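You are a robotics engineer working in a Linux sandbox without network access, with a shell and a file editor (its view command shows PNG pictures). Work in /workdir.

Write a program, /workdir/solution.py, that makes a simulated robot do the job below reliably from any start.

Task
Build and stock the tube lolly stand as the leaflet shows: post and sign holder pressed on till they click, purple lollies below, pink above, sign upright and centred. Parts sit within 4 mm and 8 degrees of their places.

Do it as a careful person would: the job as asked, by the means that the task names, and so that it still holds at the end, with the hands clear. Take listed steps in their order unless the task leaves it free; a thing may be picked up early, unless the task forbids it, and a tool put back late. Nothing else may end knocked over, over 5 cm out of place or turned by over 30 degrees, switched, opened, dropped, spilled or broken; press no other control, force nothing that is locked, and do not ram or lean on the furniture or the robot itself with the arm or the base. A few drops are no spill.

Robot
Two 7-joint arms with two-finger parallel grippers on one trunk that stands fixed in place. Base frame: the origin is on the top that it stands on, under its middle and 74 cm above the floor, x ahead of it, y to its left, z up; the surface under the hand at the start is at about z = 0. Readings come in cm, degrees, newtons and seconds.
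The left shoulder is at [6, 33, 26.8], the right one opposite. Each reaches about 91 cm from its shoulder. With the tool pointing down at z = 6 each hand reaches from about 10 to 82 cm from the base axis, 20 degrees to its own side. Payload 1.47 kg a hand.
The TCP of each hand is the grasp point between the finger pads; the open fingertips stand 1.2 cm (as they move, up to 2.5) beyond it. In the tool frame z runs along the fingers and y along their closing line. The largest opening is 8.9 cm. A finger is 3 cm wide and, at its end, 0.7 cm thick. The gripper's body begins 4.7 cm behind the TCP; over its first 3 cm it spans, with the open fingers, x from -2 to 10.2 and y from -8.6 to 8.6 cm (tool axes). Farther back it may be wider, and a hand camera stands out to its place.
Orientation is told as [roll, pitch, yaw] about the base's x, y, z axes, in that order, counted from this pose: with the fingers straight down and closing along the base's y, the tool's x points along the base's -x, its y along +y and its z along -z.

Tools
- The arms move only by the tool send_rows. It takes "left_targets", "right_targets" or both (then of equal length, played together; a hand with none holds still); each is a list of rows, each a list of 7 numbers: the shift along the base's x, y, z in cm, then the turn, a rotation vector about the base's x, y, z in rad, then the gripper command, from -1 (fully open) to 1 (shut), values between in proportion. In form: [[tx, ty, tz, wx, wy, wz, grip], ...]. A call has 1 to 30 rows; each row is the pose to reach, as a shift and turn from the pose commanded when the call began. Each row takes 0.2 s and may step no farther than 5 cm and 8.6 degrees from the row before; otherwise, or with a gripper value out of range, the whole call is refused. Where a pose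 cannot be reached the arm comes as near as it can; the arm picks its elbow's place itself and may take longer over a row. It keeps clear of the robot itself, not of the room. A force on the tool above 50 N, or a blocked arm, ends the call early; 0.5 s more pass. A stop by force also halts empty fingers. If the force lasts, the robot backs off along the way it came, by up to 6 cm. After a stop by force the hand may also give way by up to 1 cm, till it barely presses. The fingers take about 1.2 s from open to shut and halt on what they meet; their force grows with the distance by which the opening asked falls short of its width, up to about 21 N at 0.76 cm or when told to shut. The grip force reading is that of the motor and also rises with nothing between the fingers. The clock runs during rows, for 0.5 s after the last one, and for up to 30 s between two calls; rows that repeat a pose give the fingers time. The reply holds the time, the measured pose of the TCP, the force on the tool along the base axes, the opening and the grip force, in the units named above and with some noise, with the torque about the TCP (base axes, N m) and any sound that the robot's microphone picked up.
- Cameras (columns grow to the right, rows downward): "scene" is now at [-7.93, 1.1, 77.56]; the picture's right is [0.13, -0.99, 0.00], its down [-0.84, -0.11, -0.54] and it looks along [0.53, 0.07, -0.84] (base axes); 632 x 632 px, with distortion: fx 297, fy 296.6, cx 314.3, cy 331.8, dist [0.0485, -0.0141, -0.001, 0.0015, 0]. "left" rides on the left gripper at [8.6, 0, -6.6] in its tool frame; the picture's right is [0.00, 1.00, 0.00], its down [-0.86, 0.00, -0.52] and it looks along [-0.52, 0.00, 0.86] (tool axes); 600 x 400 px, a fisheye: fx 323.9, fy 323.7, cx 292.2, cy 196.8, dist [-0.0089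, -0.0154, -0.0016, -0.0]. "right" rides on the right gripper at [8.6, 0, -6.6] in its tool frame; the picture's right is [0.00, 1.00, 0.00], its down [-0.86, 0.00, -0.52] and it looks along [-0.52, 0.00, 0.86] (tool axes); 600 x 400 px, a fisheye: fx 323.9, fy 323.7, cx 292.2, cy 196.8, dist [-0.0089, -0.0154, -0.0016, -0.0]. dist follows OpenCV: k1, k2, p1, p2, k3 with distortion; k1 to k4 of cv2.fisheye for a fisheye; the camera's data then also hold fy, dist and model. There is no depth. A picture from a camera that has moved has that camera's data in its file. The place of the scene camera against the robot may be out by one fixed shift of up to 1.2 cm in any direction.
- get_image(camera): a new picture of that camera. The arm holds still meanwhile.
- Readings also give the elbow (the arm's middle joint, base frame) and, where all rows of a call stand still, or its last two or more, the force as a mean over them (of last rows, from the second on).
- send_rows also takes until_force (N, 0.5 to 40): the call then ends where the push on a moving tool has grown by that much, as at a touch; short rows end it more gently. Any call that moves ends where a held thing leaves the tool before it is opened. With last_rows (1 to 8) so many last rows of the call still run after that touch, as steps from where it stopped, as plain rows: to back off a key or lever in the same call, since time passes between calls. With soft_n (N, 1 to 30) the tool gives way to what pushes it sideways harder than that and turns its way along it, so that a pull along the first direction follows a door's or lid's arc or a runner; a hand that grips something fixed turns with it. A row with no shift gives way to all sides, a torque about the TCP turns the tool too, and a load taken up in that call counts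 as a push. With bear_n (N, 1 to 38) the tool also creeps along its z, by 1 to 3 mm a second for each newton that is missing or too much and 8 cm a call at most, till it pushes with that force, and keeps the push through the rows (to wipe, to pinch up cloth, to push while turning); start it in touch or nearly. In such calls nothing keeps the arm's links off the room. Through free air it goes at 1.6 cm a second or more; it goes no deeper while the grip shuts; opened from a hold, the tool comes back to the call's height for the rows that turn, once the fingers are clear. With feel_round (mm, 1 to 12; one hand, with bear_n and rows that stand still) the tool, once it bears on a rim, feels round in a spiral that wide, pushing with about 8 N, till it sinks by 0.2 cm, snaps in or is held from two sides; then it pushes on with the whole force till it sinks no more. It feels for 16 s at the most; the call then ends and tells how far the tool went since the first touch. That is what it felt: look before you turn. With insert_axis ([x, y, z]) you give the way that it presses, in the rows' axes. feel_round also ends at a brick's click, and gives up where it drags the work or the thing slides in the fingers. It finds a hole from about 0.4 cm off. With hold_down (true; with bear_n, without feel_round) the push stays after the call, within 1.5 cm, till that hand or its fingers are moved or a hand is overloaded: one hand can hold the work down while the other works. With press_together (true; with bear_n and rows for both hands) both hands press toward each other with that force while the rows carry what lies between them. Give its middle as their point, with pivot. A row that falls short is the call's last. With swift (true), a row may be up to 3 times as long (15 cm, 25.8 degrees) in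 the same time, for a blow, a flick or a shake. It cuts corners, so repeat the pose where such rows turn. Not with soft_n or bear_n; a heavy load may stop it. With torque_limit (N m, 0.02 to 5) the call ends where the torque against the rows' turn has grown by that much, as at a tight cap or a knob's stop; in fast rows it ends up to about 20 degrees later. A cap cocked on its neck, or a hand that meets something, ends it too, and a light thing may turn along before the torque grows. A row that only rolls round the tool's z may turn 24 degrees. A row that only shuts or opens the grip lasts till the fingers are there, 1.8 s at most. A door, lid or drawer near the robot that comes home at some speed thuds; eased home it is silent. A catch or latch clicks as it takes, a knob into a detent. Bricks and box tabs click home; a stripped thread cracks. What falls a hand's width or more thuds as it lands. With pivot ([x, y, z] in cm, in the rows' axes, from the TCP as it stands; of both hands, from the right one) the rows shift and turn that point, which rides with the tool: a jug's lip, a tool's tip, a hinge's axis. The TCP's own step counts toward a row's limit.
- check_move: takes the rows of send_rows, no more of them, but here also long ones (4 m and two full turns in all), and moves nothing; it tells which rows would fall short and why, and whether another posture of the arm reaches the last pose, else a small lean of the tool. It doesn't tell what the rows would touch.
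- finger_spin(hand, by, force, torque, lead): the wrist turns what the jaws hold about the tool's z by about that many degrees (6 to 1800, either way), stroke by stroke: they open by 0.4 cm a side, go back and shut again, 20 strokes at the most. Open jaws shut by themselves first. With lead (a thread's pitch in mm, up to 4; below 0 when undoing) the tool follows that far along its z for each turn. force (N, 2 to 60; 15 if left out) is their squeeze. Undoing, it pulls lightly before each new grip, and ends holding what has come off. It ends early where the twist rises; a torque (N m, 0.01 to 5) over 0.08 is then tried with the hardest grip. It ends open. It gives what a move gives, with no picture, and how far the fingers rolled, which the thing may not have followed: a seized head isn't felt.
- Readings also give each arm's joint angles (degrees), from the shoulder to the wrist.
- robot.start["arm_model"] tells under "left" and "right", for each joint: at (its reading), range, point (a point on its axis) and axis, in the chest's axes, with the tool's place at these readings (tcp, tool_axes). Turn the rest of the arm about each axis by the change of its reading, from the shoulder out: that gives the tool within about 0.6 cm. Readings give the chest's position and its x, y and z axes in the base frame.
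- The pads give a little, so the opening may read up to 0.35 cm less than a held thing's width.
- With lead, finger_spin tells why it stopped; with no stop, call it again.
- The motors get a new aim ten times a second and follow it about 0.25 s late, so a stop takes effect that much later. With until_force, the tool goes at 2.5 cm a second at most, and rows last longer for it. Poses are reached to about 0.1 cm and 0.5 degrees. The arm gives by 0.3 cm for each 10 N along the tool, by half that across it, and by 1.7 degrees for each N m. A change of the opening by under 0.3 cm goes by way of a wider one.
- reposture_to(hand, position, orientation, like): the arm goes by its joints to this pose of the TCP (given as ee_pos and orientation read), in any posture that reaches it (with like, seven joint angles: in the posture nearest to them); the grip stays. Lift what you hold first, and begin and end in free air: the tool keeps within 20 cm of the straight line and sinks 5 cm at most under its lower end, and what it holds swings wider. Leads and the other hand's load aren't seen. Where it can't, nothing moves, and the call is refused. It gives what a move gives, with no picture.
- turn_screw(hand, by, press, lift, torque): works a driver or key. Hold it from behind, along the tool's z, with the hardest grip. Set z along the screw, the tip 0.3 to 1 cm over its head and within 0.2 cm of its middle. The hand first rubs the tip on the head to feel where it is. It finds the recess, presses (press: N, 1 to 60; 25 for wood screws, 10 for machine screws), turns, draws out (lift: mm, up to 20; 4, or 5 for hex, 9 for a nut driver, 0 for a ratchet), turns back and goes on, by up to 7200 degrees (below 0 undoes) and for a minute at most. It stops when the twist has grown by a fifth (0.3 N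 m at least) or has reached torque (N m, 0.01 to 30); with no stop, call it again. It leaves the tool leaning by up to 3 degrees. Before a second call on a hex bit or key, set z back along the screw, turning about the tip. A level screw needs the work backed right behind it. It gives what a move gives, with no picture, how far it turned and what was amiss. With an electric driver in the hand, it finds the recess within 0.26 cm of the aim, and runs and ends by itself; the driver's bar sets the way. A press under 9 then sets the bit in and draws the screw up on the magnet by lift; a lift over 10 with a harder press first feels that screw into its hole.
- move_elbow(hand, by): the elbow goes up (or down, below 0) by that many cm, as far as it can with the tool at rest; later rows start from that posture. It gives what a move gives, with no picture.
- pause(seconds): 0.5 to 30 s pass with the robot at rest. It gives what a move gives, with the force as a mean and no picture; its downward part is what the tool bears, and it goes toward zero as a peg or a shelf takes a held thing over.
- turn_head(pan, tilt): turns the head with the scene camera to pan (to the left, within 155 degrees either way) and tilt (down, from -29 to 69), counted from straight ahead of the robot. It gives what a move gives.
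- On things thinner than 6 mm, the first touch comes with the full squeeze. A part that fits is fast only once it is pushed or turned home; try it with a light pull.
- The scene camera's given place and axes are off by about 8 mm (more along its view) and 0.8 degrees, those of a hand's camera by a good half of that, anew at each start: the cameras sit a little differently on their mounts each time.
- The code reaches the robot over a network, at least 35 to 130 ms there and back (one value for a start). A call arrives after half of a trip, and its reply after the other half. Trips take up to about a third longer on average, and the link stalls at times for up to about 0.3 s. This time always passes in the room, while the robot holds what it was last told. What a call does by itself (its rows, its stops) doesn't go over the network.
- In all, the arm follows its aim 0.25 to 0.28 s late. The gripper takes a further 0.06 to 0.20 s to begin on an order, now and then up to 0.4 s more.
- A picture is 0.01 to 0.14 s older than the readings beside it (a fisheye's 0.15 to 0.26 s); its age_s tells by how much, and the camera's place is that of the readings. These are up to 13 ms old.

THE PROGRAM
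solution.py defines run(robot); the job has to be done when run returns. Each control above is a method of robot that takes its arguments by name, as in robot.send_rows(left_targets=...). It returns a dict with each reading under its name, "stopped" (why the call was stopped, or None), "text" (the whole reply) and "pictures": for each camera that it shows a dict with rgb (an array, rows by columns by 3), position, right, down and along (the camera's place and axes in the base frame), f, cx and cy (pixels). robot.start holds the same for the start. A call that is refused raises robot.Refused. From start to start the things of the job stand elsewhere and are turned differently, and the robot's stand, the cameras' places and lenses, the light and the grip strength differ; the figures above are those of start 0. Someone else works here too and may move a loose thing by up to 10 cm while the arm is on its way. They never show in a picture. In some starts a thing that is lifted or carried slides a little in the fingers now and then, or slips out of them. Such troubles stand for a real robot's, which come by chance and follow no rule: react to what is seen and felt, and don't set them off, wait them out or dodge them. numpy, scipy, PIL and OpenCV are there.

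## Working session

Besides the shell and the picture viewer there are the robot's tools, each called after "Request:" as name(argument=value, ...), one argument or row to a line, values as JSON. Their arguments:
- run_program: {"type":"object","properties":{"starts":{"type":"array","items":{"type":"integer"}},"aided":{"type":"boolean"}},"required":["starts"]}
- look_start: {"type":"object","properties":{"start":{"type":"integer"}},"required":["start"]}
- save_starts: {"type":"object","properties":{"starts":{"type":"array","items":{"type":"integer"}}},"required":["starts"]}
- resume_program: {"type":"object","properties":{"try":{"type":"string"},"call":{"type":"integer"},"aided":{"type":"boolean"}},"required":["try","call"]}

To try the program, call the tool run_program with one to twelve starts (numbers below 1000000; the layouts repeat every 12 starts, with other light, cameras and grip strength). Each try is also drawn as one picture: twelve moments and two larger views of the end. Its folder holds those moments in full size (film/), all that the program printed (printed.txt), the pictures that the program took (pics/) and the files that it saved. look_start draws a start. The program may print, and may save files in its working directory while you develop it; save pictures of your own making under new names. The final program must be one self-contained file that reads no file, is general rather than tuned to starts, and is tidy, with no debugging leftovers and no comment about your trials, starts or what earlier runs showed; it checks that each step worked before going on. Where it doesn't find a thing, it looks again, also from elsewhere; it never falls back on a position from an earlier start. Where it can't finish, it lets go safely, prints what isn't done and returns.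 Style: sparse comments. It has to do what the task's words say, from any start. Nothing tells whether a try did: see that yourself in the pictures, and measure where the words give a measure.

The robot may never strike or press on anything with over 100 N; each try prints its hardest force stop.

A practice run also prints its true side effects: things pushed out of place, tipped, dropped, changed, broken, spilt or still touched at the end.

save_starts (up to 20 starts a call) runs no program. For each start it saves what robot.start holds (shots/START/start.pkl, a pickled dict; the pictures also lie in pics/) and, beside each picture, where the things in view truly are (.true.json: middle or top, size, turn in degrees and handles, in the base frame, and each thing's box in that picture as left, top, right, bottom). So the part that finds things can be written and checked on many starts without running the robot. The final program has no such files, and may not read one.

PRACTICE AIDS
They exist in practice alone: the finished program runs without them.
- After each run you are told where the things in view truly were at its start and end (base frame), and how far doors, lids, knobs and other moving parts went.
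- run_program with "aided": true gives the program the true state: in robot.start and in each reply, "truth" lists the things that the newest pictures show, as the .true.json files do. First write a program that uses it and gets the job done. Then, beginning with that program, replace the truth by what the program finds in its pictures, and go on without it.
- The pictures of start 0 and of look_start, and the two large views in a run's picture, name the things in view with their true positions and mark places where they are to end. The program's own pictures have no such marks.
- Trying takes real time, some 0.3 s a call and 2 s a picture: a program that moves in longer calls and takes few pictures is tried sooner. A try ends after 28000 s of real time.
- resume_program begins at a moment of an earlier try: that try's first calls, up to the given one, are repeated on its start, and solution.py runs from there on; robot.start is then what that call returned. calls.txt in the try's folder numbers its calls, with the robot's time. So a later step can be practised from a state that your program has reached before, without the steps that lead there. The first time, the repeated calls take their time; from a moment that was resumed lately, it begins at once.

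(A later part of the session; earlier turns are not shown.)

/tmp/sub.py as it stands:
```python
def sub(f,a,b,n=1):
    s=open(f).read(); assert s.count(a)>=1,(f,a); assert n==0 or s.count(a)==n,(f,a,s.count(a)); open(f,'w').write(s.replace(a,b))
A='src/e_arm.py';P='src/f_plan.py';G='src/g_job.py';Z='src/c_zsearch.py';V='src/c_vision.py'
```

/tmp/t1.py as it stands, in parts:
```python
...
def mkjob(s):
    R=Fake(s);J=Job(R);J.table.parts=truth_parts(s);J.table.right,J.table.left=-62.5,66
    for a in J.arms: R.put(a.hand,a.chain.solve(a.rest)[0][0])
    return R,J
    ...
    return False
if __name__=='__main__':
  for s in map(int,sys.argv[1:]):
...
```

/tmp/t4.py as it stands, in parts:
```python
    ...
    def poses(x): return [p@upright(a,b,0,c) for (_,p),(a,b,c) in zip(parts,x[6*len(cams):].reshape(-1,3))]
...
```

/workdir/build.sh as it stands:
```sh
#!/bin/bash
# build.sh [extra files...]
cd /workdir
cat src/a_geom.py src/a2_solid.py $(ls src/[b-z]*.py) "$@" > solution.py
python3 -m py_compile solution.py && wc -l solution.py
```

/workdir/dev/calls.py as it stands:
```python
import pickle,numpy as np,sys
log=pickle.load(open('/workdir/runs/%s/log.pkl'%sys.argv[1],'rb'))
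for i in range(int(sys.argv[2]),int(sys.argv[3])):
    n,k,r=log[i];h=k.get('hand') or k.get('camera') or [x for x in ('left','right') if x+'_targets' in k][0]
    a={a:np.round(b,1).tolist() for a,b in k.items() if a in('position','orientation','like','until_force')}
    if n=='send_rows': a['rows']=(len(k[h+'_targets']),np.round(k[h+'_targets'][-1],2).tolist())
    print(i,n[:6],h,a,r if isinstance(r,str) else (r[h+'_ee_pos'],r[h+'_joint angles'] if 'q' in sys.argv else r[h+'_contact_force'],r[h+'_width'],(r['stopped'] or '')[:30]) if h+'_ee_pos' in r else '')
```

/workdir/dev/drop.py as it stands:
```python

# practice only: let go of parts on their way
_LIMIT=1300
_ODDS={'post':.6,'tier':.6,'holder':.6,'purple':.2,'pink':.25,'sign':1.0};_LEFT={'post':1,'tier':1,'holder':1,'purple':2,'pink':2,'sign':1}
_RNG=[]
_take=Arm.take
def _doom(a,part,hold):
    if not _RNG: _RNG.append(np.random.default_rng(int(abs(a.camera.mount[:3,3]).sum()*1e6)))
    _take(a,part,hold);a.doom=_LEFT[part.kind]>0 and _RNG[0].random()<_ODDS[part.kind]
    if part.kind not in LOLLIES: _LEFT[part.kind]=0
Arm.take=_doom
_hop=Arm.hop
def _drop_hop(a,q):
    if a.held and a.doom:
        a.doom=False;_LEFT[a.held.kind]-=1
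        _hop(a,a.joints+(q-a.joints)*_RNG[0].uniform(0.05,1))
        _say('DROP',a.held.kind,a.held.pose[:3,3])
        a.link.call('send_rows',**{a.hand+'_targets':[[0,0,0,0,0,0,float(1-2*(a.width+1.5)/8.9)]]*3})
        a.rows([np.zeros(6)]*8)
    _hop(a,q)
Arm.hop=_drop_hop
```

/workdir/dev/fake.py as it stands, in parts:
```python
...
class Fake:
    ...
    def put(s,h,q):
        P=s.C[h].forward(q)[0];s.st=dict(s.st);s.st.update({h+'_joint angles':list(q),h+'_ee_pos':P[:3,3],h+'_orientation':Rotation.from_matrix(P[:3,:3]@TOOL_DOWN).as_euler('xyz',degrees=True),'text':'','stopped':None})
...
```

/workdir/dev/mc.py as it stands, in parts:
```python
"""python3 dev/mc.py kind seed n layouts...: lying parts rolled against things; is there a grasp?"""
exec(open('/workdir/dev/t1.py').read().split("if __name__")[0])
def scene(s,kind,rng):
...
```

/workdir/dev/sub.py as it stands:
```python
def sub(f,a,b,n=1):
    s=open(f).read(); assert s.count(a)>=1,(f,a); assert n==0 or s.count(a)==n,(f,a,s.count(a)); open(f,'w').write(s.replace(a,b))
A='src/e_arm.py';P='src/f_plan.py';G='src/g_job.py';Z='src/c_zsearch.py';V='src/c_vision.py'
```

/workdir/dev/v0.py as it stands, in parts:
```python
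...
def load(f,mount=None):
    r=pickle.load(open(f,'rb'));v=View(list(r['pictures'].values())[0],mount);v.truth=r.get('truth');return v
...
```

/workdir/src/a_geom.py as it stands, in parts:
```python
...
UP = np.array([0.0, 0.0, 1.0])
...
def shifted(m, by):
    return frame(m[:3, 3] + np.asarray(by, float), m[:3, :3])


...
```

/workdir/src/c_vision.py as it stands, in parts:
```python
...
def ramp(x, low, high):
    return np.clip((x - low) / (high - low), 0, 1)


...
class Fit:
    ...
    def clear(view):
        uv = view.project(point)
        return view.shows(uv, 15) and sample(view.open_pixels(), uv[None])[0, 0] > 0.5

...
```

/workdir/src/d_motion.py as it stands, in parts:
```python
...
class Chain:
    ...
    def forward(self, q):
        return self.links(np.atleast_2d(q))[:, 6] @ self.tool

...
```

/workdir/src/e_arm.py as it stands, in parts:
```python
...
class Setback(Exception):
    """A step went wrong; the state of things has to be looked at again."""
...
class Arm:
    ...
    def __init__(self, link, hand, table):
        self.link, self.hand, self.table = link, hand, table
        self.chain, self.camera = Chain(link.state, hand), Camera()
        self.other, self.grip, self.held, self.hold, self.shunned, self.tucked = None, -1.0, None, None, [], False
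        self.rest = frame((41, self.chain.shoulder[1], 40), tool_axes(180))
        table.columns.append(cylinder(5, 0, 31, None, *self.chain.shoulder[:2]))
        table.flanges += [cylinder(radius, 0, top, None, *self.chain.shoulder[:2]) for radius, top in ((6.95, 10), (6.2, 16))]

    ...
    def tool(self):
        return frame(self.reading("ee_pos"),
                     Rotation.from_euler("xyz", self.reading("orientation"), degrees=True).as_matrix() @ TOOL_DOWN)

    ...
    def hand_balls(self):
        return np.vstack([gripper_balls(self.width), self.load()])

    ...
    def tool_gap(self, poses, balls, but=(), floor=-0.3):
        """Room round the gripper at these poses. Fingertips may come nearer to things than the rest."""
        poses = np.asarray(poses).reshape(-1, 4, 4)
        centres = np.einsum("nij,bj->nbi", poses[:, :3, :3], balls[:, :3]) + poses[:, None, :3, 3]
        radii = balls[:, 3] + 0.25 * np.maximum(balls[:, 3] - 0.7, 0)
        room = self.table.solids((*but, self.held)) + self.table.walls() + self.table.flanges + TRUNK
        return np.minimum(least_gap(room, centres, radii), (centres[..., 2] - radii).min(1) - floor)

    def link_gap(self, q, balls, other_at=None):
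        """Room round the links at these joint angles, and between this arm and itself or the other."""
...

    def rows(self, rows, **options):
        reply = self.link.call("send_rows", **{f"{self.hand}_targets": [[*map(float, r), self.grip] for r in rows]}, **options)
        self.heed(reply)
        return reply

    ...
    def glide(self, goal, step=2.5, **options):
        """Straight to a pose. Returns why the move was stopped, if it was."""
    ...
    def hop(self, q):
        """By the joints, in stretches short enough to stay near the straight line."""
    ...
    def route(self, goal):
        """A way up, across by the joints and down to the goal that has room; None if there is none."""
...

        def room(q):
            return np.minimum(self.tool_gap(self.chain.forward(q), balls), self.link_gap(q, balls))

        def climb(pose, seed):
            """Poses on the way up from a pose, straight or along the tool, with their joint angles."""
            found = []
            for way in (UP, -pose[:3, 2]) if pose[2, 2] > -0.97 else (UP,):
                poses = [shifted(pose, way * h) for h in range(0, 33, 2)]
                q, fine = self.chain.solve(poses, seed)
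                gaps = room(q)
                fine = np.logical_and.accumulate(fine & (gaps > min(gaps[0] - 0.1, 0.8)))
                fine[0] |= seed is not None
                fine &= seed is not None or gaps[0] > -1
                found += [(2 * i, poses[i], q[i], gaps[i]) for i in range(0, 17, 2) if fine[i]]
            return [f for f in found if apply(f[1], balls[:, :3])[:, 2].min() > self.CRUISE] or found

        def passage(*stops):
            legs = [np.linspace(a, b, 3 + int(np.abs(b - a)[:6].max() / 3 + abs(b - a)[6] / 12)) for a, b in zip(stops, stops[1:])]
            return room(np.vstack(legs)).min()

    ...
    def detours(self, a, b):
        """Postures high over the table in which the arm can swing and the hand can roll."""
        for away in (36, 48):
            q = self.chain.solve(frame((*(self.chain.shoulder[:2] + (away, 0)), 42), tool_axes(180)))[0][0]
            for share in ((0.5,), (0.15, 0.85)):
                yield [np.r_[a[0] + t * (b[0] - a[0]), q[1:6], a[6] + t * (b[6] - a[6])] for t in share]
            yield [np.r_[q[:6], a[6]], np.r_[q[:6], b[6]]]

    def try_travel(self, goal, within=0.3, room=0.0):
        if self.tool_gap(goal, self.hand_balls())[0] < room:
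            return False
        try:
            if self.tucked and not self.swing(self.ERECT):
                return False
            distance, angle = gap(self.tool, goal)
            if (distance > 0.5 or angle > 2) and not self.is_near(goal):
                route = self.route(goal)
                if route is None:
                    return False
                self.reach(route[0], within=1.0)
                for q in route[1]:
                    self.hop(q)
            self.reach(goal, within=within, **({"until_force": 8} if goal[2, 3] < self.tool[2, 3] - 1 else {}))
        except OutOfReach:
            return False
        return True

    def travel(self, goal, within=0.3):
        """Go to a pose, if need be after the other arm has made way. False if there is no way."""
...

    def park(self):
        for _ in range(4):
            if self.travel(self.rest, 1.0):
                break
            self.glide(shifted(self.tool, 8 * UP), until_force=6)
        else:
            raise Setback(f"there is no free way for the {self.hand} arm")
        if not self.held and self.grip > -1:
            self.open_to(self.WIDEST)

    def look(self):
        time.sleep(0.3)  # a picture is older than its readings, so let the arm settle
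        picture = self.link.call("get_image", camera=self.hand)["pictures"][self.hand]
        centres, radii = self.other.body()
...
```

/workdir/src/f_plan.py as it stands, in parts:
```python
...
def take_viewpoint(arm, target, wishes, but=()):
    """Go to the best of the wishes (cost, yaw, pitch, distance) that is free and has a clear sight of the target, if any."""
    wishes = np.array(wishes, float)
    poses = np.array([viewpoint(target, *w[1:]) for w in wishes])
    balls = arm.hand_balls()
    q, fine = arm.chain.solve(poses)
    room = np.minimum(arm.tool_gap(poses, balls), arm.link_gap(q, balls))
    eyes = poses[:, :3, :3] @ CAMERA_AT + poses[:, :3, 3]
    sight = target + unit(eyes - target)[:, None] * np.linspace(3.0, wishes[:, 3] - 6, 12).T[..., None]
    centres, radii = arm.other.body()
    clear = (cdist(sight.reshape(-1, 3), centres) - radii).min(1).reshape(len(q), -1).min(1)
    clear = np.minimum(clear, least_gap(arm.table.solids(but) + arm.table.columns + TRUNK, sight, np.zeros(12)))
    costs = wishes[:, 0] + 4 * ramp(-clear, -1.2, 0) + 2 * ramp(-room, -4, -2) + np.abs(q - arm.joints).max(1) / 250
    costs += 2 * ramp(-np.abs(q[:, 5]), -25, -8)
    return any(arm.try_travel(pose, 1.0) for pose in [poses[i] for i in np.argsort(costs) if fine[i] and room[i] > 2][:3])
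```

View /workdir/runs/042_start103/film.png

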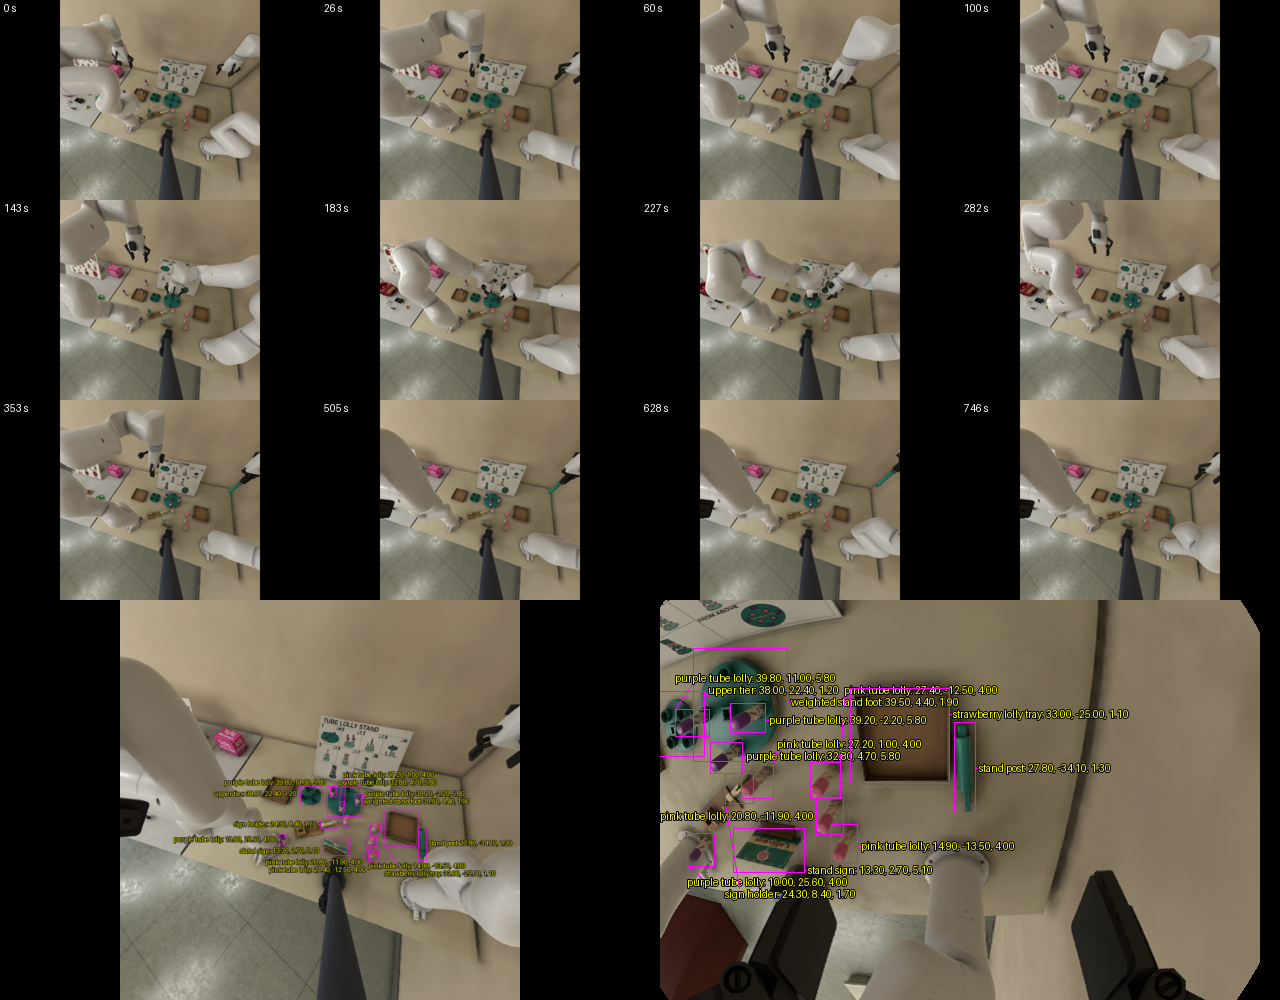

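```bash
cd /workdir && python3 dev/calls.py 042_start103 145 158 | cut -c1-210; for r in 021_start31 023_start31 030_start55 038_start79; do echo $r; grep -A7 "PICK purple .*\[ *\(9\|10\)\.[0-9]* *25" runs/$r/dev.txt | grep -v "base\|hover" | cut -c1-170; done; python3 - <<'E'
import pickle
log=pickle.load(open('/workdir/runs/042_start103/log.pkl','rb'))
for i in range(146,156):
    if log[i][0]=='check_move': print(log[i][2]['text'][:600])
E
```

```text
145 send_r left {'rows': (2, [0.0, 0.0, 0.0, 0.0, 0.0, 0.0, 0.32])} ([45.68, 33.39, 41.33], [-0.3, -0.9, -0.5], 2.96, '')
146 repost left {'position': [43.9, 33.0, 48.9], 'orientation': [0.0, -7.0, 180.0], 'like': [0.0, -4.0, 0.0, 76.0, 0.0, 115.0, 0.0]} ([43.96, 33.03, 48.93], [0.1, -0.7, -0.3], 2.96, '')
147 repost left {'position': [12.4, 21.3, 14.0], 'orientation': [0.0, -30.0, 120.0], 'like': [60.8, -35.9, 0.0, 163.0, 0.4, 82.9, 0.6]} ([12.37, 21.32, 13.93], [0.9, 0.1, 0.0], 2.96, '')
148 get_im left {} 
149 check_ left {} 
150 send_r left {'rows': (1, [-0.52, 0.95, -2.15, -0.0, 0.0, -0.0, 0.32])} ([11.8, 22.29, 11.73], [-0.2, 0.4, -0.3], 2.96, '')
151 send_r left {'until_force': 4, 'rows': (8, [-0.95, 1.71, -3.42, -0.0, 0.0, 0.01, 0.32])} ([10.89, 23.98, 8.38], [-0.2, 0.3, 0.2], 2.96, '')
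152 send_r left {'rows': (1, [0.0, 0.0, 0.0, 0.0, 0.0, 0.0, 1.0])} ([10.89, 23.98, 8.38], [-0.2, -0.1, 0.8], 2.11, '')
153 send_r left {'rows': (2, [0.0, 0.0, 0.0, 0.0, 0.0, 0.0, 1.0])} ([10.89, 23.98, 8.38], [0.0, -0.4, 0.2], 2.11, '')
154 send_r left {'until_force': 10, 'rows': (7, [0.0, 0.0, 3.5, 0.0, 0.0, 0.0, 1.0])} ([11.03, 24.0, 11.87], [0.2, 0.1, -0.4], 2.01, '')
155 send_r left {'rows': (4, [2.01, -3.44, 6.94, 0.0, 0.0, 0.0, 1.0])} ([11.25, 23.46, 12.76], [1.3, 0.3, 0.3], 0.0, 'stopped in row 2 (left hand): ')
156 send_r left {'rows': (2, [0.0, 0.0, 0.0, 0.0, 0.0, 0.0, 0.3])} ([11.23, 23.49, 12.72], [-0.5, 0.5, 0.0], 3.08, '')
157 send_r left {'rows': (2, [1.01, -1.73, 3.46, 0.0, 0.0, 0.0, 0.3])} ([12.26, 21.83, 16.09], [-0.1, -0.5, -0.2], 3.08, '')
021_start31
023_start31
 169 PICK purple left [ 9.92 25.67  0.  ] lean 0 cost 11.9 pitch 30
 178    picked True w 2.09
 182    hold err[-0.01  0.06 -0.02  0.    1.45] sup [0.78] n48 tip moved [-0.29  0.05  0.12] swing -2.4
 184    push True off [0.1  0.01 0.04] F [-1.5  0.6  4.6]
 187    placed True seat err[-0.03 -0.12  0.    0.    0.  ] sup [0.83] n105
 190   [refused reposture_to: it found no way there; nothing moved]
030_start55
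 143 PICK purple left [ 9.85 25.58  0.  ] lean 0 cost 11.9 pitch 30
 153    picked True w 2.13
 157    hold  err[-0.    0.01  0.03  0.    1.16] sup [0.78] n115 tip moved [-0.23 -0.04  0.1 ] swing -1.2
 159    push True off [ 0.04 -0.01  0.03] F [-0.7  0.   0.1]
 162    placed True seat err[-0.08 -0.1   0.    0.    0.  ] sup [0.68] n76
038_start79
 143 PICK purple left [ 9.77 25.69  0.  ] lean 0 cost 12.4 pitch 30
 153    picked True w 2.13
 157    hold  err[-0.04 -0.05 -0.05  0.    1.22] sup [0.73] n116 tip moved [-0.15 -0.06  0.08] swing -1.2
 159    push True off [ 0.05 -0.09 -0.  ] F [-1.1  0.7  3.1]
 162    placed True seat err[-0.11 -0.03  0.    0.    0.  ] sup [0.66] n118
 164   [send_rows ['heard: thud', 'stopped in row 8 (right hand): the held thing left the tool']]
left hand would fall short: row 1 (row 1: the arm would meet the robot's body; short by 0.4 cm and 0.0 degrees; no clear posture reaches the last pose from here; it does with the tool turned by [6.0, -11.0, -7.0] degrees about the base axes)
```

```bash
cd /workdir && cat > /tmp/e.py <<'E'
exec(open('dev/sub.py').read())
sub(A,'''        self.other, self.grip, self.held, self.hold, self.shunned, self.tucked = None, -1.0, None, None, [], False
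''','''        self.other, self.grip, self.held, self.hold, self.tucked = None, -1.0, None, None, False
        self.shunned, self.trail = [], []
''')
sub(A,'''                for q in route[1]:
                    self.hop(q)
''','''                for q in route[1]:
                    self.trail.append(self.joints)
                    self.hop(q)
''')
sub(A,'''        for away in (36, 48):''','''        for away in (36, 48, 24):''')
sub(A,'''    def park(self):
        for _ in range(4):
            if self.travel(self.rest, 1.0):
                break
            self.glide(shifted(self.tool, 8 * UP), until_force=6)
        else:
            raise Setback(f"there is no free way for the {self.hand} arm")
''','''    def park(self):
        """Go to rest; if there is no way from here, then from higher up or from farther back along the way the arm came."""
        for _ in range(6):
            if self.travel(self.rest, 1.0):
                break
            if self.trail and self.room(np.linspace(self.joints, self.trail[-1], 40)).min() > 0:
                self.hop(self.trail.pop())
            elif self.tool[2, 3] < 32:
                self.glide(shifted(self.tool, 6 * UP), until_force=6)
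        else:
            raise Setback(f"there is no free way for the {self.hand} arm")
        self.trail.clear()
''')
sub(A,'''        def room(q):
            return np.minimum(self.tool_gap(self.chain.forward(q), balls), self.link_gap(q, balls))

''','')
sub(A,'''gaps = room(q)''','''gaps = self.room(q)''')
sub(A,'''return room(np.vstack(legs)).min()''','''return self.room(np.vstack(legs)).min()''')
sub(A,'''    def rows(self, rows, **options):''','''    def room(self, q):
        balls = self.hand_balls()
        return np.minimum(self.tool_gap(self.chain.forward(q), balls), self.link_gap(q, balls))

    def rows(self, rows, **options):''')
sub(P,'''    costs += 2 * ramp(-np.abs(q[:, 5]), -25, -8)
    return any(arm.try_travel(pose, 1.0) for pose in [poses[i] for i in np.argsort(costs) if fine[i] and room[i] > 2][:3])''','''    costs += 2 * ramp(-np.abs(q[:, 5]), -25, -8)
    fine &= (room > 2) & (np.abs(q[:, 0]) < 100)
    return any(arm.try_travel(pose, 1.0) for pose in [poses[i] for i in np.argsort(costs) if fine[i]][:3])''')
E
python3 /tmp/e.py && cat > /tmp/t12.py <<'E'
exec(open('/workdir/dev/t1.py').read().split("if __name__")[0])
for trail in (1,0):
    R,J=mkjob(7);a=J.arms[0];R.put('left',np.array([153.5, -43.8, 7.1, 157.3, -4.4, 89.6, -21.4]));J.link.state=R.st
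    a.trail=[np.array([-8.2, -45.3, -0.5, 157.0, 8.6, 91.5, 19.8])]*trail
    h=a.hop;a.hop=lambda q:(print('hop',q.round()),h(q))
    print(a.room(np.linspace(a.joints,[-8.2, -45.3, -0.5, 157.0, 8.6, 91.5, 19.8],12)))
    try: a.park();print('ok',R.calls)
    except Setback as e: print(e)
E
python3 /tmp/t12.py
```

```text
[6.57 6.84 6.18 2.48 3.86 4.94 2.64 3.51 3.49 3.24 5.46 5.76]
hop [  0. -42.   0. 120.  -0. 102. -23.]
hop [  0. -42.   0. 120.  -0. 102.   0.]
hop [  0.  -6.   0.  66.  -0. 121.   0.]
ok 6
[6.57 6.84 6.18 2.48 3.86 4.94 2.64 3.51 3.49 3.24 5.46 5.76]
hop [  0. -42.   0. 120.  -0. 102. -23.]
hop [  0. -42.   0. 120.  -0. 102.   0.]
hop [  0.  -6.   0.  66.  -0. 121.   0.]
ok 6
```

```bash
cd /workdir && grep -l "not where it was" runs/0[2-4]*/dev.txt | tr '\n' ' '; echo; cat > /tmp/t13.py <<'E'
import pickle,glob,numpy as np,os
for d in sorted(glob.glob('/workdir/runs/0[234]*')):
    if os.path.basename(d)[:3] not in ('020','021','024','030','038','042') or not os.path.exists(d+'/log.pkl'): continue
    log=pickle.load(open(d+'/log.pkl','rb'));seen={};out=[]
    txt=open(d+'/dev.txt').read()
    if 'slipped' in txt: continue
    for i,(n,k,r) in enumerate(log):
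        if n!='get_image': continue
        for t in r.get('truth') or []:
            c=np.array(t['centre']);L=seen.setdefault(t['name'],[])
            if i>58 and c[2]<8.3 and abs(c[2]-5.8)>.25 and not (7.3<c[2]<8.1) and L and min(np.linalg.norm(c-x) for x in L)>0.8: out.append((i,t['name'][:10],c.tolist(),round(min(np.linalg.norm(c-x) for x in L),1)))
            L.append(c)
    if out: print(os.path.basename(d),out[:3])
E
python3 /tmp/t13.py | sed 's/np.float64//g' | cut -c1-200
```

```text
runs/021_start25/dev.txt runs/038_start79/dev.txt runs/040_start88/dev.txt 
020_start13 [(253, 'sign holde', [31.9, 24.0, 2.9], (29.3)), (265, 'sign holde', [31.8, 23.8, 0.8], (2.1))]
020_start15 [(225, 'upper tier', [23.0, 16.9, 1.2], (8.4))]
020_start17 [(89, 'purple tub', [36.7, 11.7, 8.1], (1.1)), (122, 'purple tub', [46.2, -18.3, 6.6], (31.5)), (132, 'purple tub', [46.1, -18.0, 4.0], (2.6))]
021_start25 [(251, 'sign holde', [29.8, 21.7, 2.9], (26.5)), (262, 'sign holde', [30.0, 21.9, 0.8], (2.1))]
024_start44 [(239, 'purple tub', [29.2, -2.4, 2.5], (6.1)), (239, 'purple tub', [44.1, 9.1, 1.1], (4.0)), (288, 'sign holde', [40.7, 20.8, 1.5], (32.5))]
030_start49 [(226, 'sign holde', [29.8, 21.8, 2.9], (26.6)), (237, 'sign holde', [30.0, 21.8, 0.8], (2.1))]
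030_start50 [(89, 'purple tub', [28.3, 10.8, 7.3], (2.1))]
038_start77 [(192, 'upper tier', [26.2, 18.7, 1.2], (5.7))]
042_start97 [(237, 'sign holde', [29.8, 21.8, 2.8], (26.6)), (248, 'sign holde', [30.0, 21.8, 0.8], (2.0))]
```

```bash
cd /workdir && cat > dev/drop3.py <<'E'

_ODDS.update(sign=0,purple=.1,pink=.3,tier=.7,post=.5,holder=.5);_LEFT.update(purple=1)
E
./build.sh dev/rec.py dev/drop.py dev/drop3.py
```

```text
2074 solution.py
```

Request:
run_program(
  starts=[104,105,106,107,108,109,110,115],
  aided=true,
)

```text
start 104: the program ran to its end; ended at 931 s after 471 calls; force stops 0; side effects: none; picture: runs/043_start104/film.png
truly, at the start (base frame, cm): weighted stand foot middle [39.3, -5.7, 1.9], turned -86.0 degrees; upper tier middle [13.4, 19.2, 1.2], turned -12.0 degrees; stand sign middle [11.6, -14.1, 5.1], turned -86.0 degrees; purple tube lolly middle [42.3, 7.1, 4.0], turned 139.0 degrees; purple tube lolly middle [51.9, 38.3, 4.0], turned 41.0 degrees; purple tube lolly middle [44.1, 14.4, 4.0], turned 100.0 degrees; purple tube lolly middle [37.1, 7.5, 4.0], turned -16.0 degrees; pink tube lolly middle [24.9, -11.7, 4.0], turned -74.0 degrees; pink tube lolly middle [32.8, -22.7, 4.0], turned -56.0 degrees; pink tube lolly middle [37.1, -51.0, 4.0], turned -114.0 degrees; pink tube lolly middle [21.8, -38.3, 4.0], turned -151.0 degrees; stand post middle [20.1, 6.1, 8.2], turned -129.0 degrees; sign holder middle [22.5, -17.7, 3.9], turned -73.0 degrees; strawberry lolly tray middle [33.0, -35.0, 1.1], turned -90.0 degrees; leaflet middle [61.4, -8.1, 13.3], turned -91.0 degrees; parts block middle [17.9, 3.3, 1.3], turned -129.0 degrees
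truly, at the end (base frame, cm): weighted stand foot middle [39.3, -5.7, 1.9], turned -86.0 degrees; upper tier middle [39.3, -5.7, 13.8], turned -87.0 degrees; stand sign middle [39.3, -5.7, 25.8], turned -86.0 degrees; purple tube lolly middle [39.7, -12.2, 5.8], turned 131.0 degrees; purple tube lolly middle [32.7, -6.2, 5.8], turned -61.0 degrees; purple tube lolly middle [38.9, 0.9, 5.8], turned 88.0 degrees; purple tube lolly middle [45.9, -5.3, 5.8], turned -28.0 degrees; pink tube lolly middle [36.6, -8.7, 17.0], turned -116.0 degrees; pink tube lolly middle [42.4, -8.4, 17.0], turned -97.0 degrees; pink tube lolly middle [42.1, -2.6, 17.0], turned -66.0 degrees; pink tube lolly middle [36.2, -2.9, 17.0], turned 18.0 degrees; stand post middle [39.3, -5.7, 9.4], turned -87.0 degrees; sign holder middle [39.3, -5.7, 19.0], turned 94.0 degrees; strawberry lolly tray middle [33.0, -35.0, 1.1], turned -90.0 degrees; grape lolly tray middle [33.0, 29.0, 1.1], turned -90.0 degrees; leaflet middle [61.4, -8.1, 13.3], turned -91.0 degrees
Setback: the tier slipped out of the fingers.
The stand is built and stocked.
calls 472, real 582 s, cpu 68 s

start 105: the program ran to its end; ended at 1213 s after 577 calls; force stops 0; side effects: none; picture: runs/043_start105/film.png
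truly, at the start (base frame, cm): weighted stand foot middle [33.6, 3.1, 1.9], turned -90.0 degrees; upper tier middle [15.6, 17.6, 1.2], turned -59.0 degrees; stand sign middle [16.0, -13.9, 5.1], turned -76.0 degrees; purple tube lolly middle [28.3, 44.9, 4.0], turned 146.0 degrees; purple tube lolly middle [16.4, 36.4, 4.0], turned -135.0 degrees; purple tube lolly middle [27.0, 22.1, 4.0], turned -43.0 degrees; pink tube lolly middle [20.1, -4.1, 4.0], turned -31.0 degrees; pink tube lolly middle [24.1, -17.3, 4.0], turned 42.0 degrees; pink tube lolly middle [4.7, -15.8, 4.0], turned -3.0 degrees; pink tube lolly middle [29.2, -33.9, 4.4], turned 150.0 degrees; stand post middle [13.0, 4.2, 8.2], turned -90.0 degrees; sign holder middle [29.4, -15.8, 3.9], turned 163.0 degrees; leaflet middle [55.6, -1.6, 13.3], turned -89.0 degrees; grape lolly tray middle [28.0, 34.0, 1.1], turned -90.0 degrees; sign rest middle [16.0, -13.9, 1.0], turned -76.0 degrees; strawberry lolly tray middle [34.5, -34.0, 1.1], turned -120.0 degrees
truly, at the end (base frame, cm): weighted stand foot middle [33.6, 3.0, 1.9], turned -90.0 degrees; upper tier middle [33.7, 3.1, 13.8], turned -91.0 degrees; stand sign middle [33.6, 3.2, 25.8], turned -90.0 degrees; purple tube lolly middle [33.7, 9.6, 5.8], turned 26.0 degrees; purple tube lolly middle [40.2, 3.0, 5.8], turned 134.0 degrees; purple tube lolly middle [33.6, -3.5, 5.8], turned 85.0 degrees; purple tube lolly middle [27.0, 3.0, 5.8], turned -73.0 degrees; pink tube lolly middle [36.6, 0.1, 17.0], turned -152.0 degrees; pink tube lolly middle [30.8, 6.0, 17.0], turned 161.0 degrees; pink tube lolly middle [30.7, 0.2, 17.0], turned -168.0 degrees; pink tube lolly middle [36.6, 6.0, 17.0], turned 165.0 degrees; stand post middle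 [33.6, 3.0, 9.4], turned -90.0 degrees; sign holder middle [33.6, 3.0, 19.0], turned -90.0 degrees; strawberry lolly tray middle [34.5, -34.0, 1.1], turned -120.0 degrees; grape lolly tray middle [28.0, 34.0, 1.1], turned -90.0 degrees
Setback: the pink slipped out of the fingers.
Setback: the pink slipped out of the fingers.
The stand is built and stocked.
calls 578, real 734 s, cpu 90 s

start 106: the program ran to its end; ended at 1180 s after 475 calls; force stops 0; side effects: none; picture: runs/043_start106/film.png
truly, at the start (base frame, cm): weighted stand foot middle [40.5, 1.0, 1.9], turned 0.0 degrees; upper tier middle [36.4, 20.7, 1.2], turned -93.0 degrees; stand sign middle [21.9, -12.3, 5.1], turned -84.0 degrees; purple tube lolly middle [20.3, 27.3, 4.0], turned 2.0 degrees; purple tube lolly middle [25.9, 23.5, 4.0], turned -78.0 degrees; purple tube lolly middle [45.8, 37.4, 4.0], turned 176.0 degrees; purple tube lolly middle [22.8, 49.9, 4.0], turned 73.0 degrees; pink tube lolly middle [31.1, -17.7, 4.0], turned 175.0 degrees; pink tube lolly middle [44.0, -13.2, 4.0], turned 102.0 degrees; pink tube lolly middle [27.7, -6.3, 4.0], turned -20.0 degrees; pink tube lolly middle [44.5, -31.1, 4.0], turned -41.0 degrees; stand post middle [22.6, 9.7, 8.2], turned -109.0 degrees; sign holder middle [13.7, 18.4, 3.9], turned -149.0 degrees; leaflet middle [61.4, 5.7, 13.3], turned -90.0 degrees; grape lolly tray middle [33.0, 39.0, 1.1], turned -90.0 degrees; parts block middle [21.5, 6.4, 1.3], turned -109.0 degrees
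truly, at the end (base frame, cm): weighted stand foot middle [40.5, 1.0, 1.9], turned 0.0 degrees; upper tier middle [36.4, 20.6, 1.2], turned -93.0 degrees; stand sign middle [21.9, -12.3, 5.1], turned -84.0 degrees; purple tube lolly middle [42.9, 20.2, 1.4], turned 84.0 degrees; purple tube lolly middle [34.0, 1.0, 5.8], turned -123.0 degrees; purple tube lolly middle [40.5, -5.5, 5.8], turned 177.0 degrees; purple tube lolly middle [40.5, 7.6, 5.8], turned -2.0 degrees; pink tube lolly middle [31.1, -17.7, 4.0], turned 175.0 degrees; pink tube lolly middle [44.0, -13.2, 4.0], turned 102.0 degrees; pink tube lolly middle [27.7, -6.3, 4.0], turned -20.0 degrees; pink tube lolly middle [44.5, -31.1, 4.0], turned -41.0 degrees; stand post middle [22.6, 9.7, 8.2], turned -109.0 degrees; sign holder middle [13.7, 18.4, 3.9], turned -149.0 degrees; grape lolly tray middle [33.0, 39.0, 1.1], turned -90.0 degrees; strawberry lolly tray middle [33.9, -25.5, 1.1], turned -86.0 degrees
Setback: the purple slipped out of the fingers.
Setback: the purple part does not show in its place.
Setback: the purple slipped out of the fingers.
Setback: the purple part could not be put down.
Setback: the purple part could not be put down.
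Setback: the purple part could not be put down.
Setback: the purple part could not be put down.
Setback: the purple part could not be put down.
Setback: the purple part could not be put down.
Setback: the purple part could not be put down.
Setback: the purple part could not be put down.
Setback: the purple part could not be put down.
Setback: the purple part could not be put down.
Could not clear the left hand, as the purple slipped out of the fingers.
Not done: purple, post, tier, holder, pink, pink, pink, pink, sign, centring the sign
calls 476, real 970 s, cpu 302 s

start 107: the program ran to its end; ended at 1160 s after 578 calls; force stops 0; side effects: none; picture: runs/043_start107/film.png
truly, at the start (base frame, cm): weighted stand foot middle [35.3, 7.7, 1.9], turned -81.0 degrees; upper tier middle [14.6, 21.5, 1.2], turned 3.0 degrees; stand sign middle [23.2, -9.7, 5.1], turned -93.0 degrees; purple tube lolly middle [21.5, 40.1, 4.0], turned -33.0 degrees; purple tube lolly middle [34.6, 49.5, 4.0], turned -44.0 degrees; purple tube lolly middle [44.2, 20.9, 4.0], turned -128.0 degrees; purple tube lolly middle [33.1, 27.9, 4.0], turned -94.0 degrees; pink tube lolly middle [41.4, -16.4, 4.0], turned 129.0 degrees; pink tube lolly middle [41.4, -31.5, 4.4], turned -46.0 degrees; pink tube lolly middle [29.7, -10.7, 4.0], turned 81.0 degrees; leaflet middle [59.7, -1.0, 13.3], turned -94.0 degrees; sign rest middle [23.2, -9.7, 1.0], turned -93.0 degrees; strawberry lolly tray middle [36.4, -27.9, 1.1], turned -98.0 degrees; grape lolly tray middle [33.0, 39.0, 1.1], turned -90.0 degrees; parts block middle [16.6, 5.6, 1.3], turned -84.0 degrees; gumball refill box middle [57.0, 79.0, 5.0], turned -98.0 degrees
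truly, at the end (base frame, cm): weighted stand foot middle [35.3, 7.7, 1.9], turned -81.0 degrees; upper tier middle [14.6, 21.5, 1.2], turned 3.0 degrees; stand sign middle [23.2, -9.7, 5.1], turned -93.0 degrees; purple tube lolly middle [36.3, 1.1, 5.8], turned -99.0 degrees; purple tube lolly middle [28.8, 6.6, 5.8], turned 175.0 degrees; purple tube lolly middle [41.8, 8.7, 5.8], turned -135.0 degrees; purple tube lolly middle [34.4, 14.2, 5.8], turned -131.0 degrees; pink tube lolly middle [41.4, -16.4, 4.0], turned 129.0 degrees; pink tube lolly middle [41.4, -31.5, 4.4], turned -46.0 degrees; pink tube lolly middle [14.6, -19.5, 4.0], turned -55.0 degrees; pink tube lolly middle [29.7, -10.7, 4.0], turned 81.0 degrees; stand post middle [37.7, 4.6, 3.1], turned -97.0 degrees; sign holder middle [13.2, -10.4, 3.9], turned 172.0 degrees; strawberry lolly tray middle [36.4, -27.9, 1.1], turned -98.0 degrees; grape lolly tray middle [33.0, 39.0, 1.1], turned -90.0 degrees
Setback: the post slipped out of the fingers.
Setback: the post could not be found.
Setback: the post could not be found.
Setback: no post part was found.
Setback: no post part was found.
Setback: no post part was found.
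Setback: no post part was found.
Setback: no post part was found.
Setback: no post part was found.
Setback: no post part was found.
Not done: post, tier, holder, pink, pink, pink, pink, sign, centring the sign
calls 579, real 748 s, cpu 104 s

start 108: the program ran to its end; ended at 867 s after 460 calls; force stops 0; side effects: none; picture: runs/043_start108/film.png
truly, at the start (base frame, cm): weighted stand foot middle [36.8, -4.1, 1.9], turned 82.0 degrees; upper tier middle [35.0, 17.2, 1.2], turned 46.0 degrees; stand sign middle [20.5, -8.8, 5.1], turned -68.0 degrees; purple tube lolly middle [30.7, 51.3, 4.0], turned -66.0 degrees; purple tube lolly middle [48.6, 39.6, 4.0], turned -71.0 degrees; purple tube lolly middle [22.3, 19.3, 4.0], turned 115.0 degrees; purple tube lolly middle [46.8, 28.1, 4.0], turned 18.0 degrees; pink tube lolly middle [14.6, -18.0, 4.0], turned 124.0 degrees; pink tube lolly middle [31.0, -16.5, 4.0], turned 3.0 degrees; pink tube lolly middle [20.2, -16.9, 4.0], turned 93.0 degrees; pink tube lolly middle [37.7, -36.1, 4.0], turned -101.0 degrees; stand post middle [19.4, 11.4, 8.2], turned -108.0 degrees; sign holder middle [3.4, 17.2, 3.9], turned -92.0 degrees; leaflet middle [59.6, 10.8, 13.3], turned -90.0 degrees; grape lolly tray middle [33.0, 39.0, 1.1], turned -90.0 degrees; sign rest middle [20.5, -8.8, 1.0], turned -68.0 degrees
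truly, at the end (base frame, cm): weighted stand foot middle [36.8, -4.2, 1.9], turned 82.0 degrees; upper tier middle [36.8, -4.2, 13.8], turned 82.0 degrees; stand sign middle [36.7, -4.1, 25.8], turned -98.0 degrees; purple tube lolly middle [30.3, -3.3, 5.8], turned -150.0 degrees; purple tube lolly middle [37.8, 2.3, 5.8], turned -125.0 degrees; purple tube lolly middle [35.9, -10.6, 5.8], turned 47.0 degrees; purple tube lolly middle [43.4, -5.1, 5.8], turned 40.0 degrees; pink tube lolly middle [34.3, -0.9, 17.0], turned 71.0 degrees; pink tube lolly middle [40.1, -1.7, 17.0], turned 85.0 degrees; pink tube lolly middle [39.2, -7.4, 17.0], turned 175.0 degrees; pink tube lolly middle [33.5, -6.6, 17.0], turned -78.0 degrees; stand post middle [36.8, -4.2, 9.4], turned -98.0 degrees; sign holder middle [36.8, -4.2, 19.0], turned 82.0 degrees; grape lolly tray middle [33.0, 39.0, 1.1], turned -90.0 degrees; strawberry lolly tray middle [33.0, -25.0, 1.1], turned -90.0 degrees; leaflet middle [59.6, 10.8, 13.3], turned -90.0 degrees
Setback: the tier slipped out of the fingers.
The stand is built and stocked.
calls 461, real 549 s, cpu 61 s

start 109: the program ran to its end; ended at 1596 s after 773 calls; force stops 0; side effects: none; picture: runs/043_start109/film.png
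truly, at the start (base frame, cm): weighted stand foot middle [35.8, 6.4, 1.9], turned -90.0 degrees; upper tier middle [34.1, 23.3, 1.2], turned -98.0 degrees; stand sign middle [29.3, -8.8, 5.1], turned -123.0 degrees; purple tube lolly middle [19.4, 18.9, 4.0], turned 9.0 degrees; purple tube lolly middle [38.9, 50.4, 4.0], turned 110.0 degrees; purple tube lolly middle [13.8, 43.5, 4.0], turned 22.0 degrees; purple tube lolly middle [6.8, 12.1, 4.0], turned 19.0 degrees; pink tube lolly middle [48.2, -19.1, 4.0], turned -57.0 degrees; pink tube lolly middle [35.5, -33.9, 4.4], turned 132.0 degrees; pink tube lolly middle [29.3, -22.8, 4.4], turned -167.0 degrees; pink tube lolly middle [26.5, -16.5, 4.0], turned -11.0 degrees; stand post middle [20.3, 10.2, 8.2], turned -83.0 degrees; sign holder middle [23.6, -4.0, 0.8], turned 176.0 degrees; leaflet middle [57.8, 14.1, 13.3], turned -91.0 degrees; sign rest middle [29.3, -8.8, 1.0], turned -123.0 degrees; grape lolly tray middle [33.0, 39.0, 1.1], turned -90.0 degrees
truly, at the end (base frame, cm): weighted stand foot middle [35.8, 6.4, 1.9], turned -90.0 degrees; upper tier middle [35.8, 6.4, 13.8], turned -93.0 degrees; stand sign middle [35.8, 6.6, 25.8], turned -90.0 degrees; purple tube lolly middle [35.8, -0.2, 5.8], turned 21.0 degrees; purple tube lolly middle [35.9, 13.0, 5.8], turned 16.0 degrees; purple tube lolly middle [42.4, 6.4, 5.8], turned -102.0 degrees; purple tube lolly middle [29.2, 6.5, 5.8], turned 19.0 degrees; pink tube lolly middle [32.8, 3.7, 17.0], turned -35.0 degrees; pink tube lolly middle [38.5, 3.4, 17.0], turned -88.0 degrees; pink tube lolly middle [33.0, 9.5, 17.0], turned -51.0 degrees; pink tube lolly middle [38.9, 9.1, 17.0], turned 96.0 degrees; stand post middle [35.8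, 6.4, 9.4], turned 89.0 degrees; sign holder middle [35.8, 6.4, 19.0], turned -89.0 degrees; strawberry lolly tray middle [33.6, -29.0, 1.1], turned -102.0 degrees; leaflet middle [57.8, 14.1, 13.3], turned -91.0 degrees; grape lolly tray middle [33.0, 39.0, 1.1], turned -90.0 degrees
Setback: the post slipped out of the fingers.
Setback: the pink slipped out of the fingers.
Setback: the pink slipped out of the fingers.
The stand is built and stocked.
calls 774, real 1042 s, cpu 182 s

start 110: the program ran to its end; ended at 1809 s after 755 calls; force stops 0; side effects: none; picture: runs/043_start110/film.png
truly, at the start (base frame, cm): weighted stand foot middle [35.1, 10.8, 1.9], turned -93.0 degrees; upper tier middle [24.6, 28.4, 1.2], turned -79.0 degrees; stand sign middle [22.2, -6.0, 5.1], turned -91.0 degrees; purple tube lolly middle [39.0, 24.0, 4.0], turned -86.0 degrees; purple tube lolly middle [12.8, 24.4, 4.0], turned -122.0 degrees; purple tube lolly middle [52.7, 31.3, 4.0], turned 41.0 degrees; purple tube lolly middle [44.7, 54.0, 4.0], turned 117.0 degrees; pink tube lolly middle [14.5, 0.4, 4.0], turned -29.0 degrees; pink tube lolly middle [15.5, -13.9, 4.0], turned 21.0 degrees; pink tube lolly middle [39.2, -9.5, 4.0], turned -131.0 degrees; pink tube lolly middle [23.5, -16.8, 4.0], turned -7.0 degrees; stand post middle [18.5, 15.8, 8.2], turned -94.0 degrees; sign holder middle [31.0, -3.1, 3.9], turned 98.0 degrees; leaflet middle [56.4, 4.4, 13.3], turned -90.0 degrees; grape lolly tray middle [33.0, 44.0, 1.1], turned -90.0 degrees; strawberry lolly tray middle [36.6, -17.4, 1.1], turned -104.0 degrees
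truly, at the end (base frame, cm): weighted stand foot middle [35.1, 10.8, 1.9], turned -93.0 degrees; upper tier middle [35.1, 10.8, 13.8], turned 87.0 degrees; stand sign middle [35.1, 10.9, 25.8], turned -92.0 degrees; purple tube lolly middle [28.6, 11.1, 5.8], turned -110.0 degrees; purple tube lolly middle [34.8, 4.3, 5.8], turned -155.0 degrees; purple tube lolly middle [41.7, 10.5, 5.8], turned -82.0 degrees; pink tube lolly middle [37.9, 7.7, 17.0], turned -121.0 degrees; pink tube lolly middle [32.4, 13.9, 17.0], turned 27.0 degrees; pink tube lolly middle [32.1, 8.1, 17.0], turned -125.0 degrees; pink tube lolly middle [38.2, 13.6, 17.0], turned 93.0 degrees; stand post middle [35.1, 10.8, 9.4], turned -93.0 degrees; sign holder middle [35.1, 10.8, 19.0], turned 87.0 degrees; grape lolly tray middle [33.0, 44.0, 1.1], turned -90.0 degrees; strawberry lolly tray middle [36.6, -17.4, 1.1], turned -104.0 degrees
Setback: the tier slipped out of the fingers.
Setback: the pink slipped out of the fingers.
Setback: the pink slipped out of the fingers.
Setback: the pink part is not where it was.
The stand is built and stocked.
calls 756, real 1073 s, cpu 220 s

start 115: the program ran to its end; ended at 1528 s after 761 calls; force stops 0; side effects: none; picture: runs/043_start115/film.png
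truly, at the start (base frame, cm): weighted stand foot middle [39.5, 4.4, 1.9], turned -3.0 degrees; upper tier middle [38.0, 22.4, 1.2], turned 177.0 degrees; stand sign middle [13.3, 2.7, 5.1], turned -98.0 degrees; purple tube lolly middle [39.2, 38.0, 4.4], turned 35.0 degrees; purple tube lolly middle [51.6, 37.8, 4.0], turned 59.0 degrees; purple tube lolly middle [9.9, 25.6, 4.0], turned -162.0 degrees; purple tube lolly middle [32.0, 54.0, 4.0], turned -80.0 degrees; pink tube lolly middle [20.8, -11.9, 4.0], turned 109.0 degrees; pink tube lolly middle [27.2, 1.0, 4.0], turned 80.0 degrees; pink tube lolly middle [14.9, -13.5, 4.0], turned -56.0 degrees; pink tube lolly middle [27.4, -12.5, 4.0], turned -94.0 degrees; stand post middle [16.8, 20.1, 8.2], turned -60.0 degrees; sign holder middle [24.3, 8.5, 1.7], turned -58.0 degrees; grape lolly tray middle [35.8, 39.4, 1.1], turned -91.0 degrees; leaflet middle [61.0, 4.2, 13.3], turned -90.0 degrees; strawberry lolly tray middle [33.0, -25.0, 1.1], turned -90.0 degrees
truly, at the end (base frame, cm): weighted stand foot middle [39.5, 4.4, 1.9], turned -3.0 degrees; upper tier middle [38.0, 22.4, 1.2], turned 177.0 degrees; stand sign middle [13.3, 2.7, 5.1], turned -98.0 degrees; purple tube lolly middle [32.8, 4.7, 5.8], turned 62.0 degrees; purple tube lolly middle [39.2, -2.1, 5.8], turned 120.0 degrees; purple tube lolly middle [46.0, 4.0, 5.8], turned 151.0 degrees; purple tube lolly middle [39.8, 11.0, 5.8], turned -153.0 degrees; pink tube lolly middle [20.8, -11.9, 4.0], turned 109.0 degrees; pink tube lolly middle [27.2, 1.0, 4.0], turned 80.0 degrees; pink tube lolly middle [14.9, -13.5, 4.0], turned -56.0 degrees; pink tube lolly middle [27.4, -12.5, 4.0], turned -94.0 degrees; stand post middle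 [46.0, 9.9, 2.9], turned -40.0 degrees; sign holder middle [24.3, 8.4, 1.7], turned -58.0 degrees; grape lolly tray middle [35.8, 39.4, 1.1], turned -91.0 degrees; strawberry lolly tray middle [33.0, -25.0, 1.1], turned -90.0 degrees
Setback: the purple slipped out of the fingers.
Setback: the post slipped out of the fingers.
Setback: the post could not be found.
Setback: the post part is not where it was.
Setback: the post could not be found.
Setback: the post could not be found.
Setback: no post part was found.
Setback: no post part was found.
Setback: no post part was found.
Setback: no post part was found.
Setback: no post part was found.
Setback: no post part was found.
Setback: no post part was found.
Not done: post, tier, holder, pink, pink, pink, pink, sign, centring the sign
calls 762, real 990 s, cpu 165 s
```

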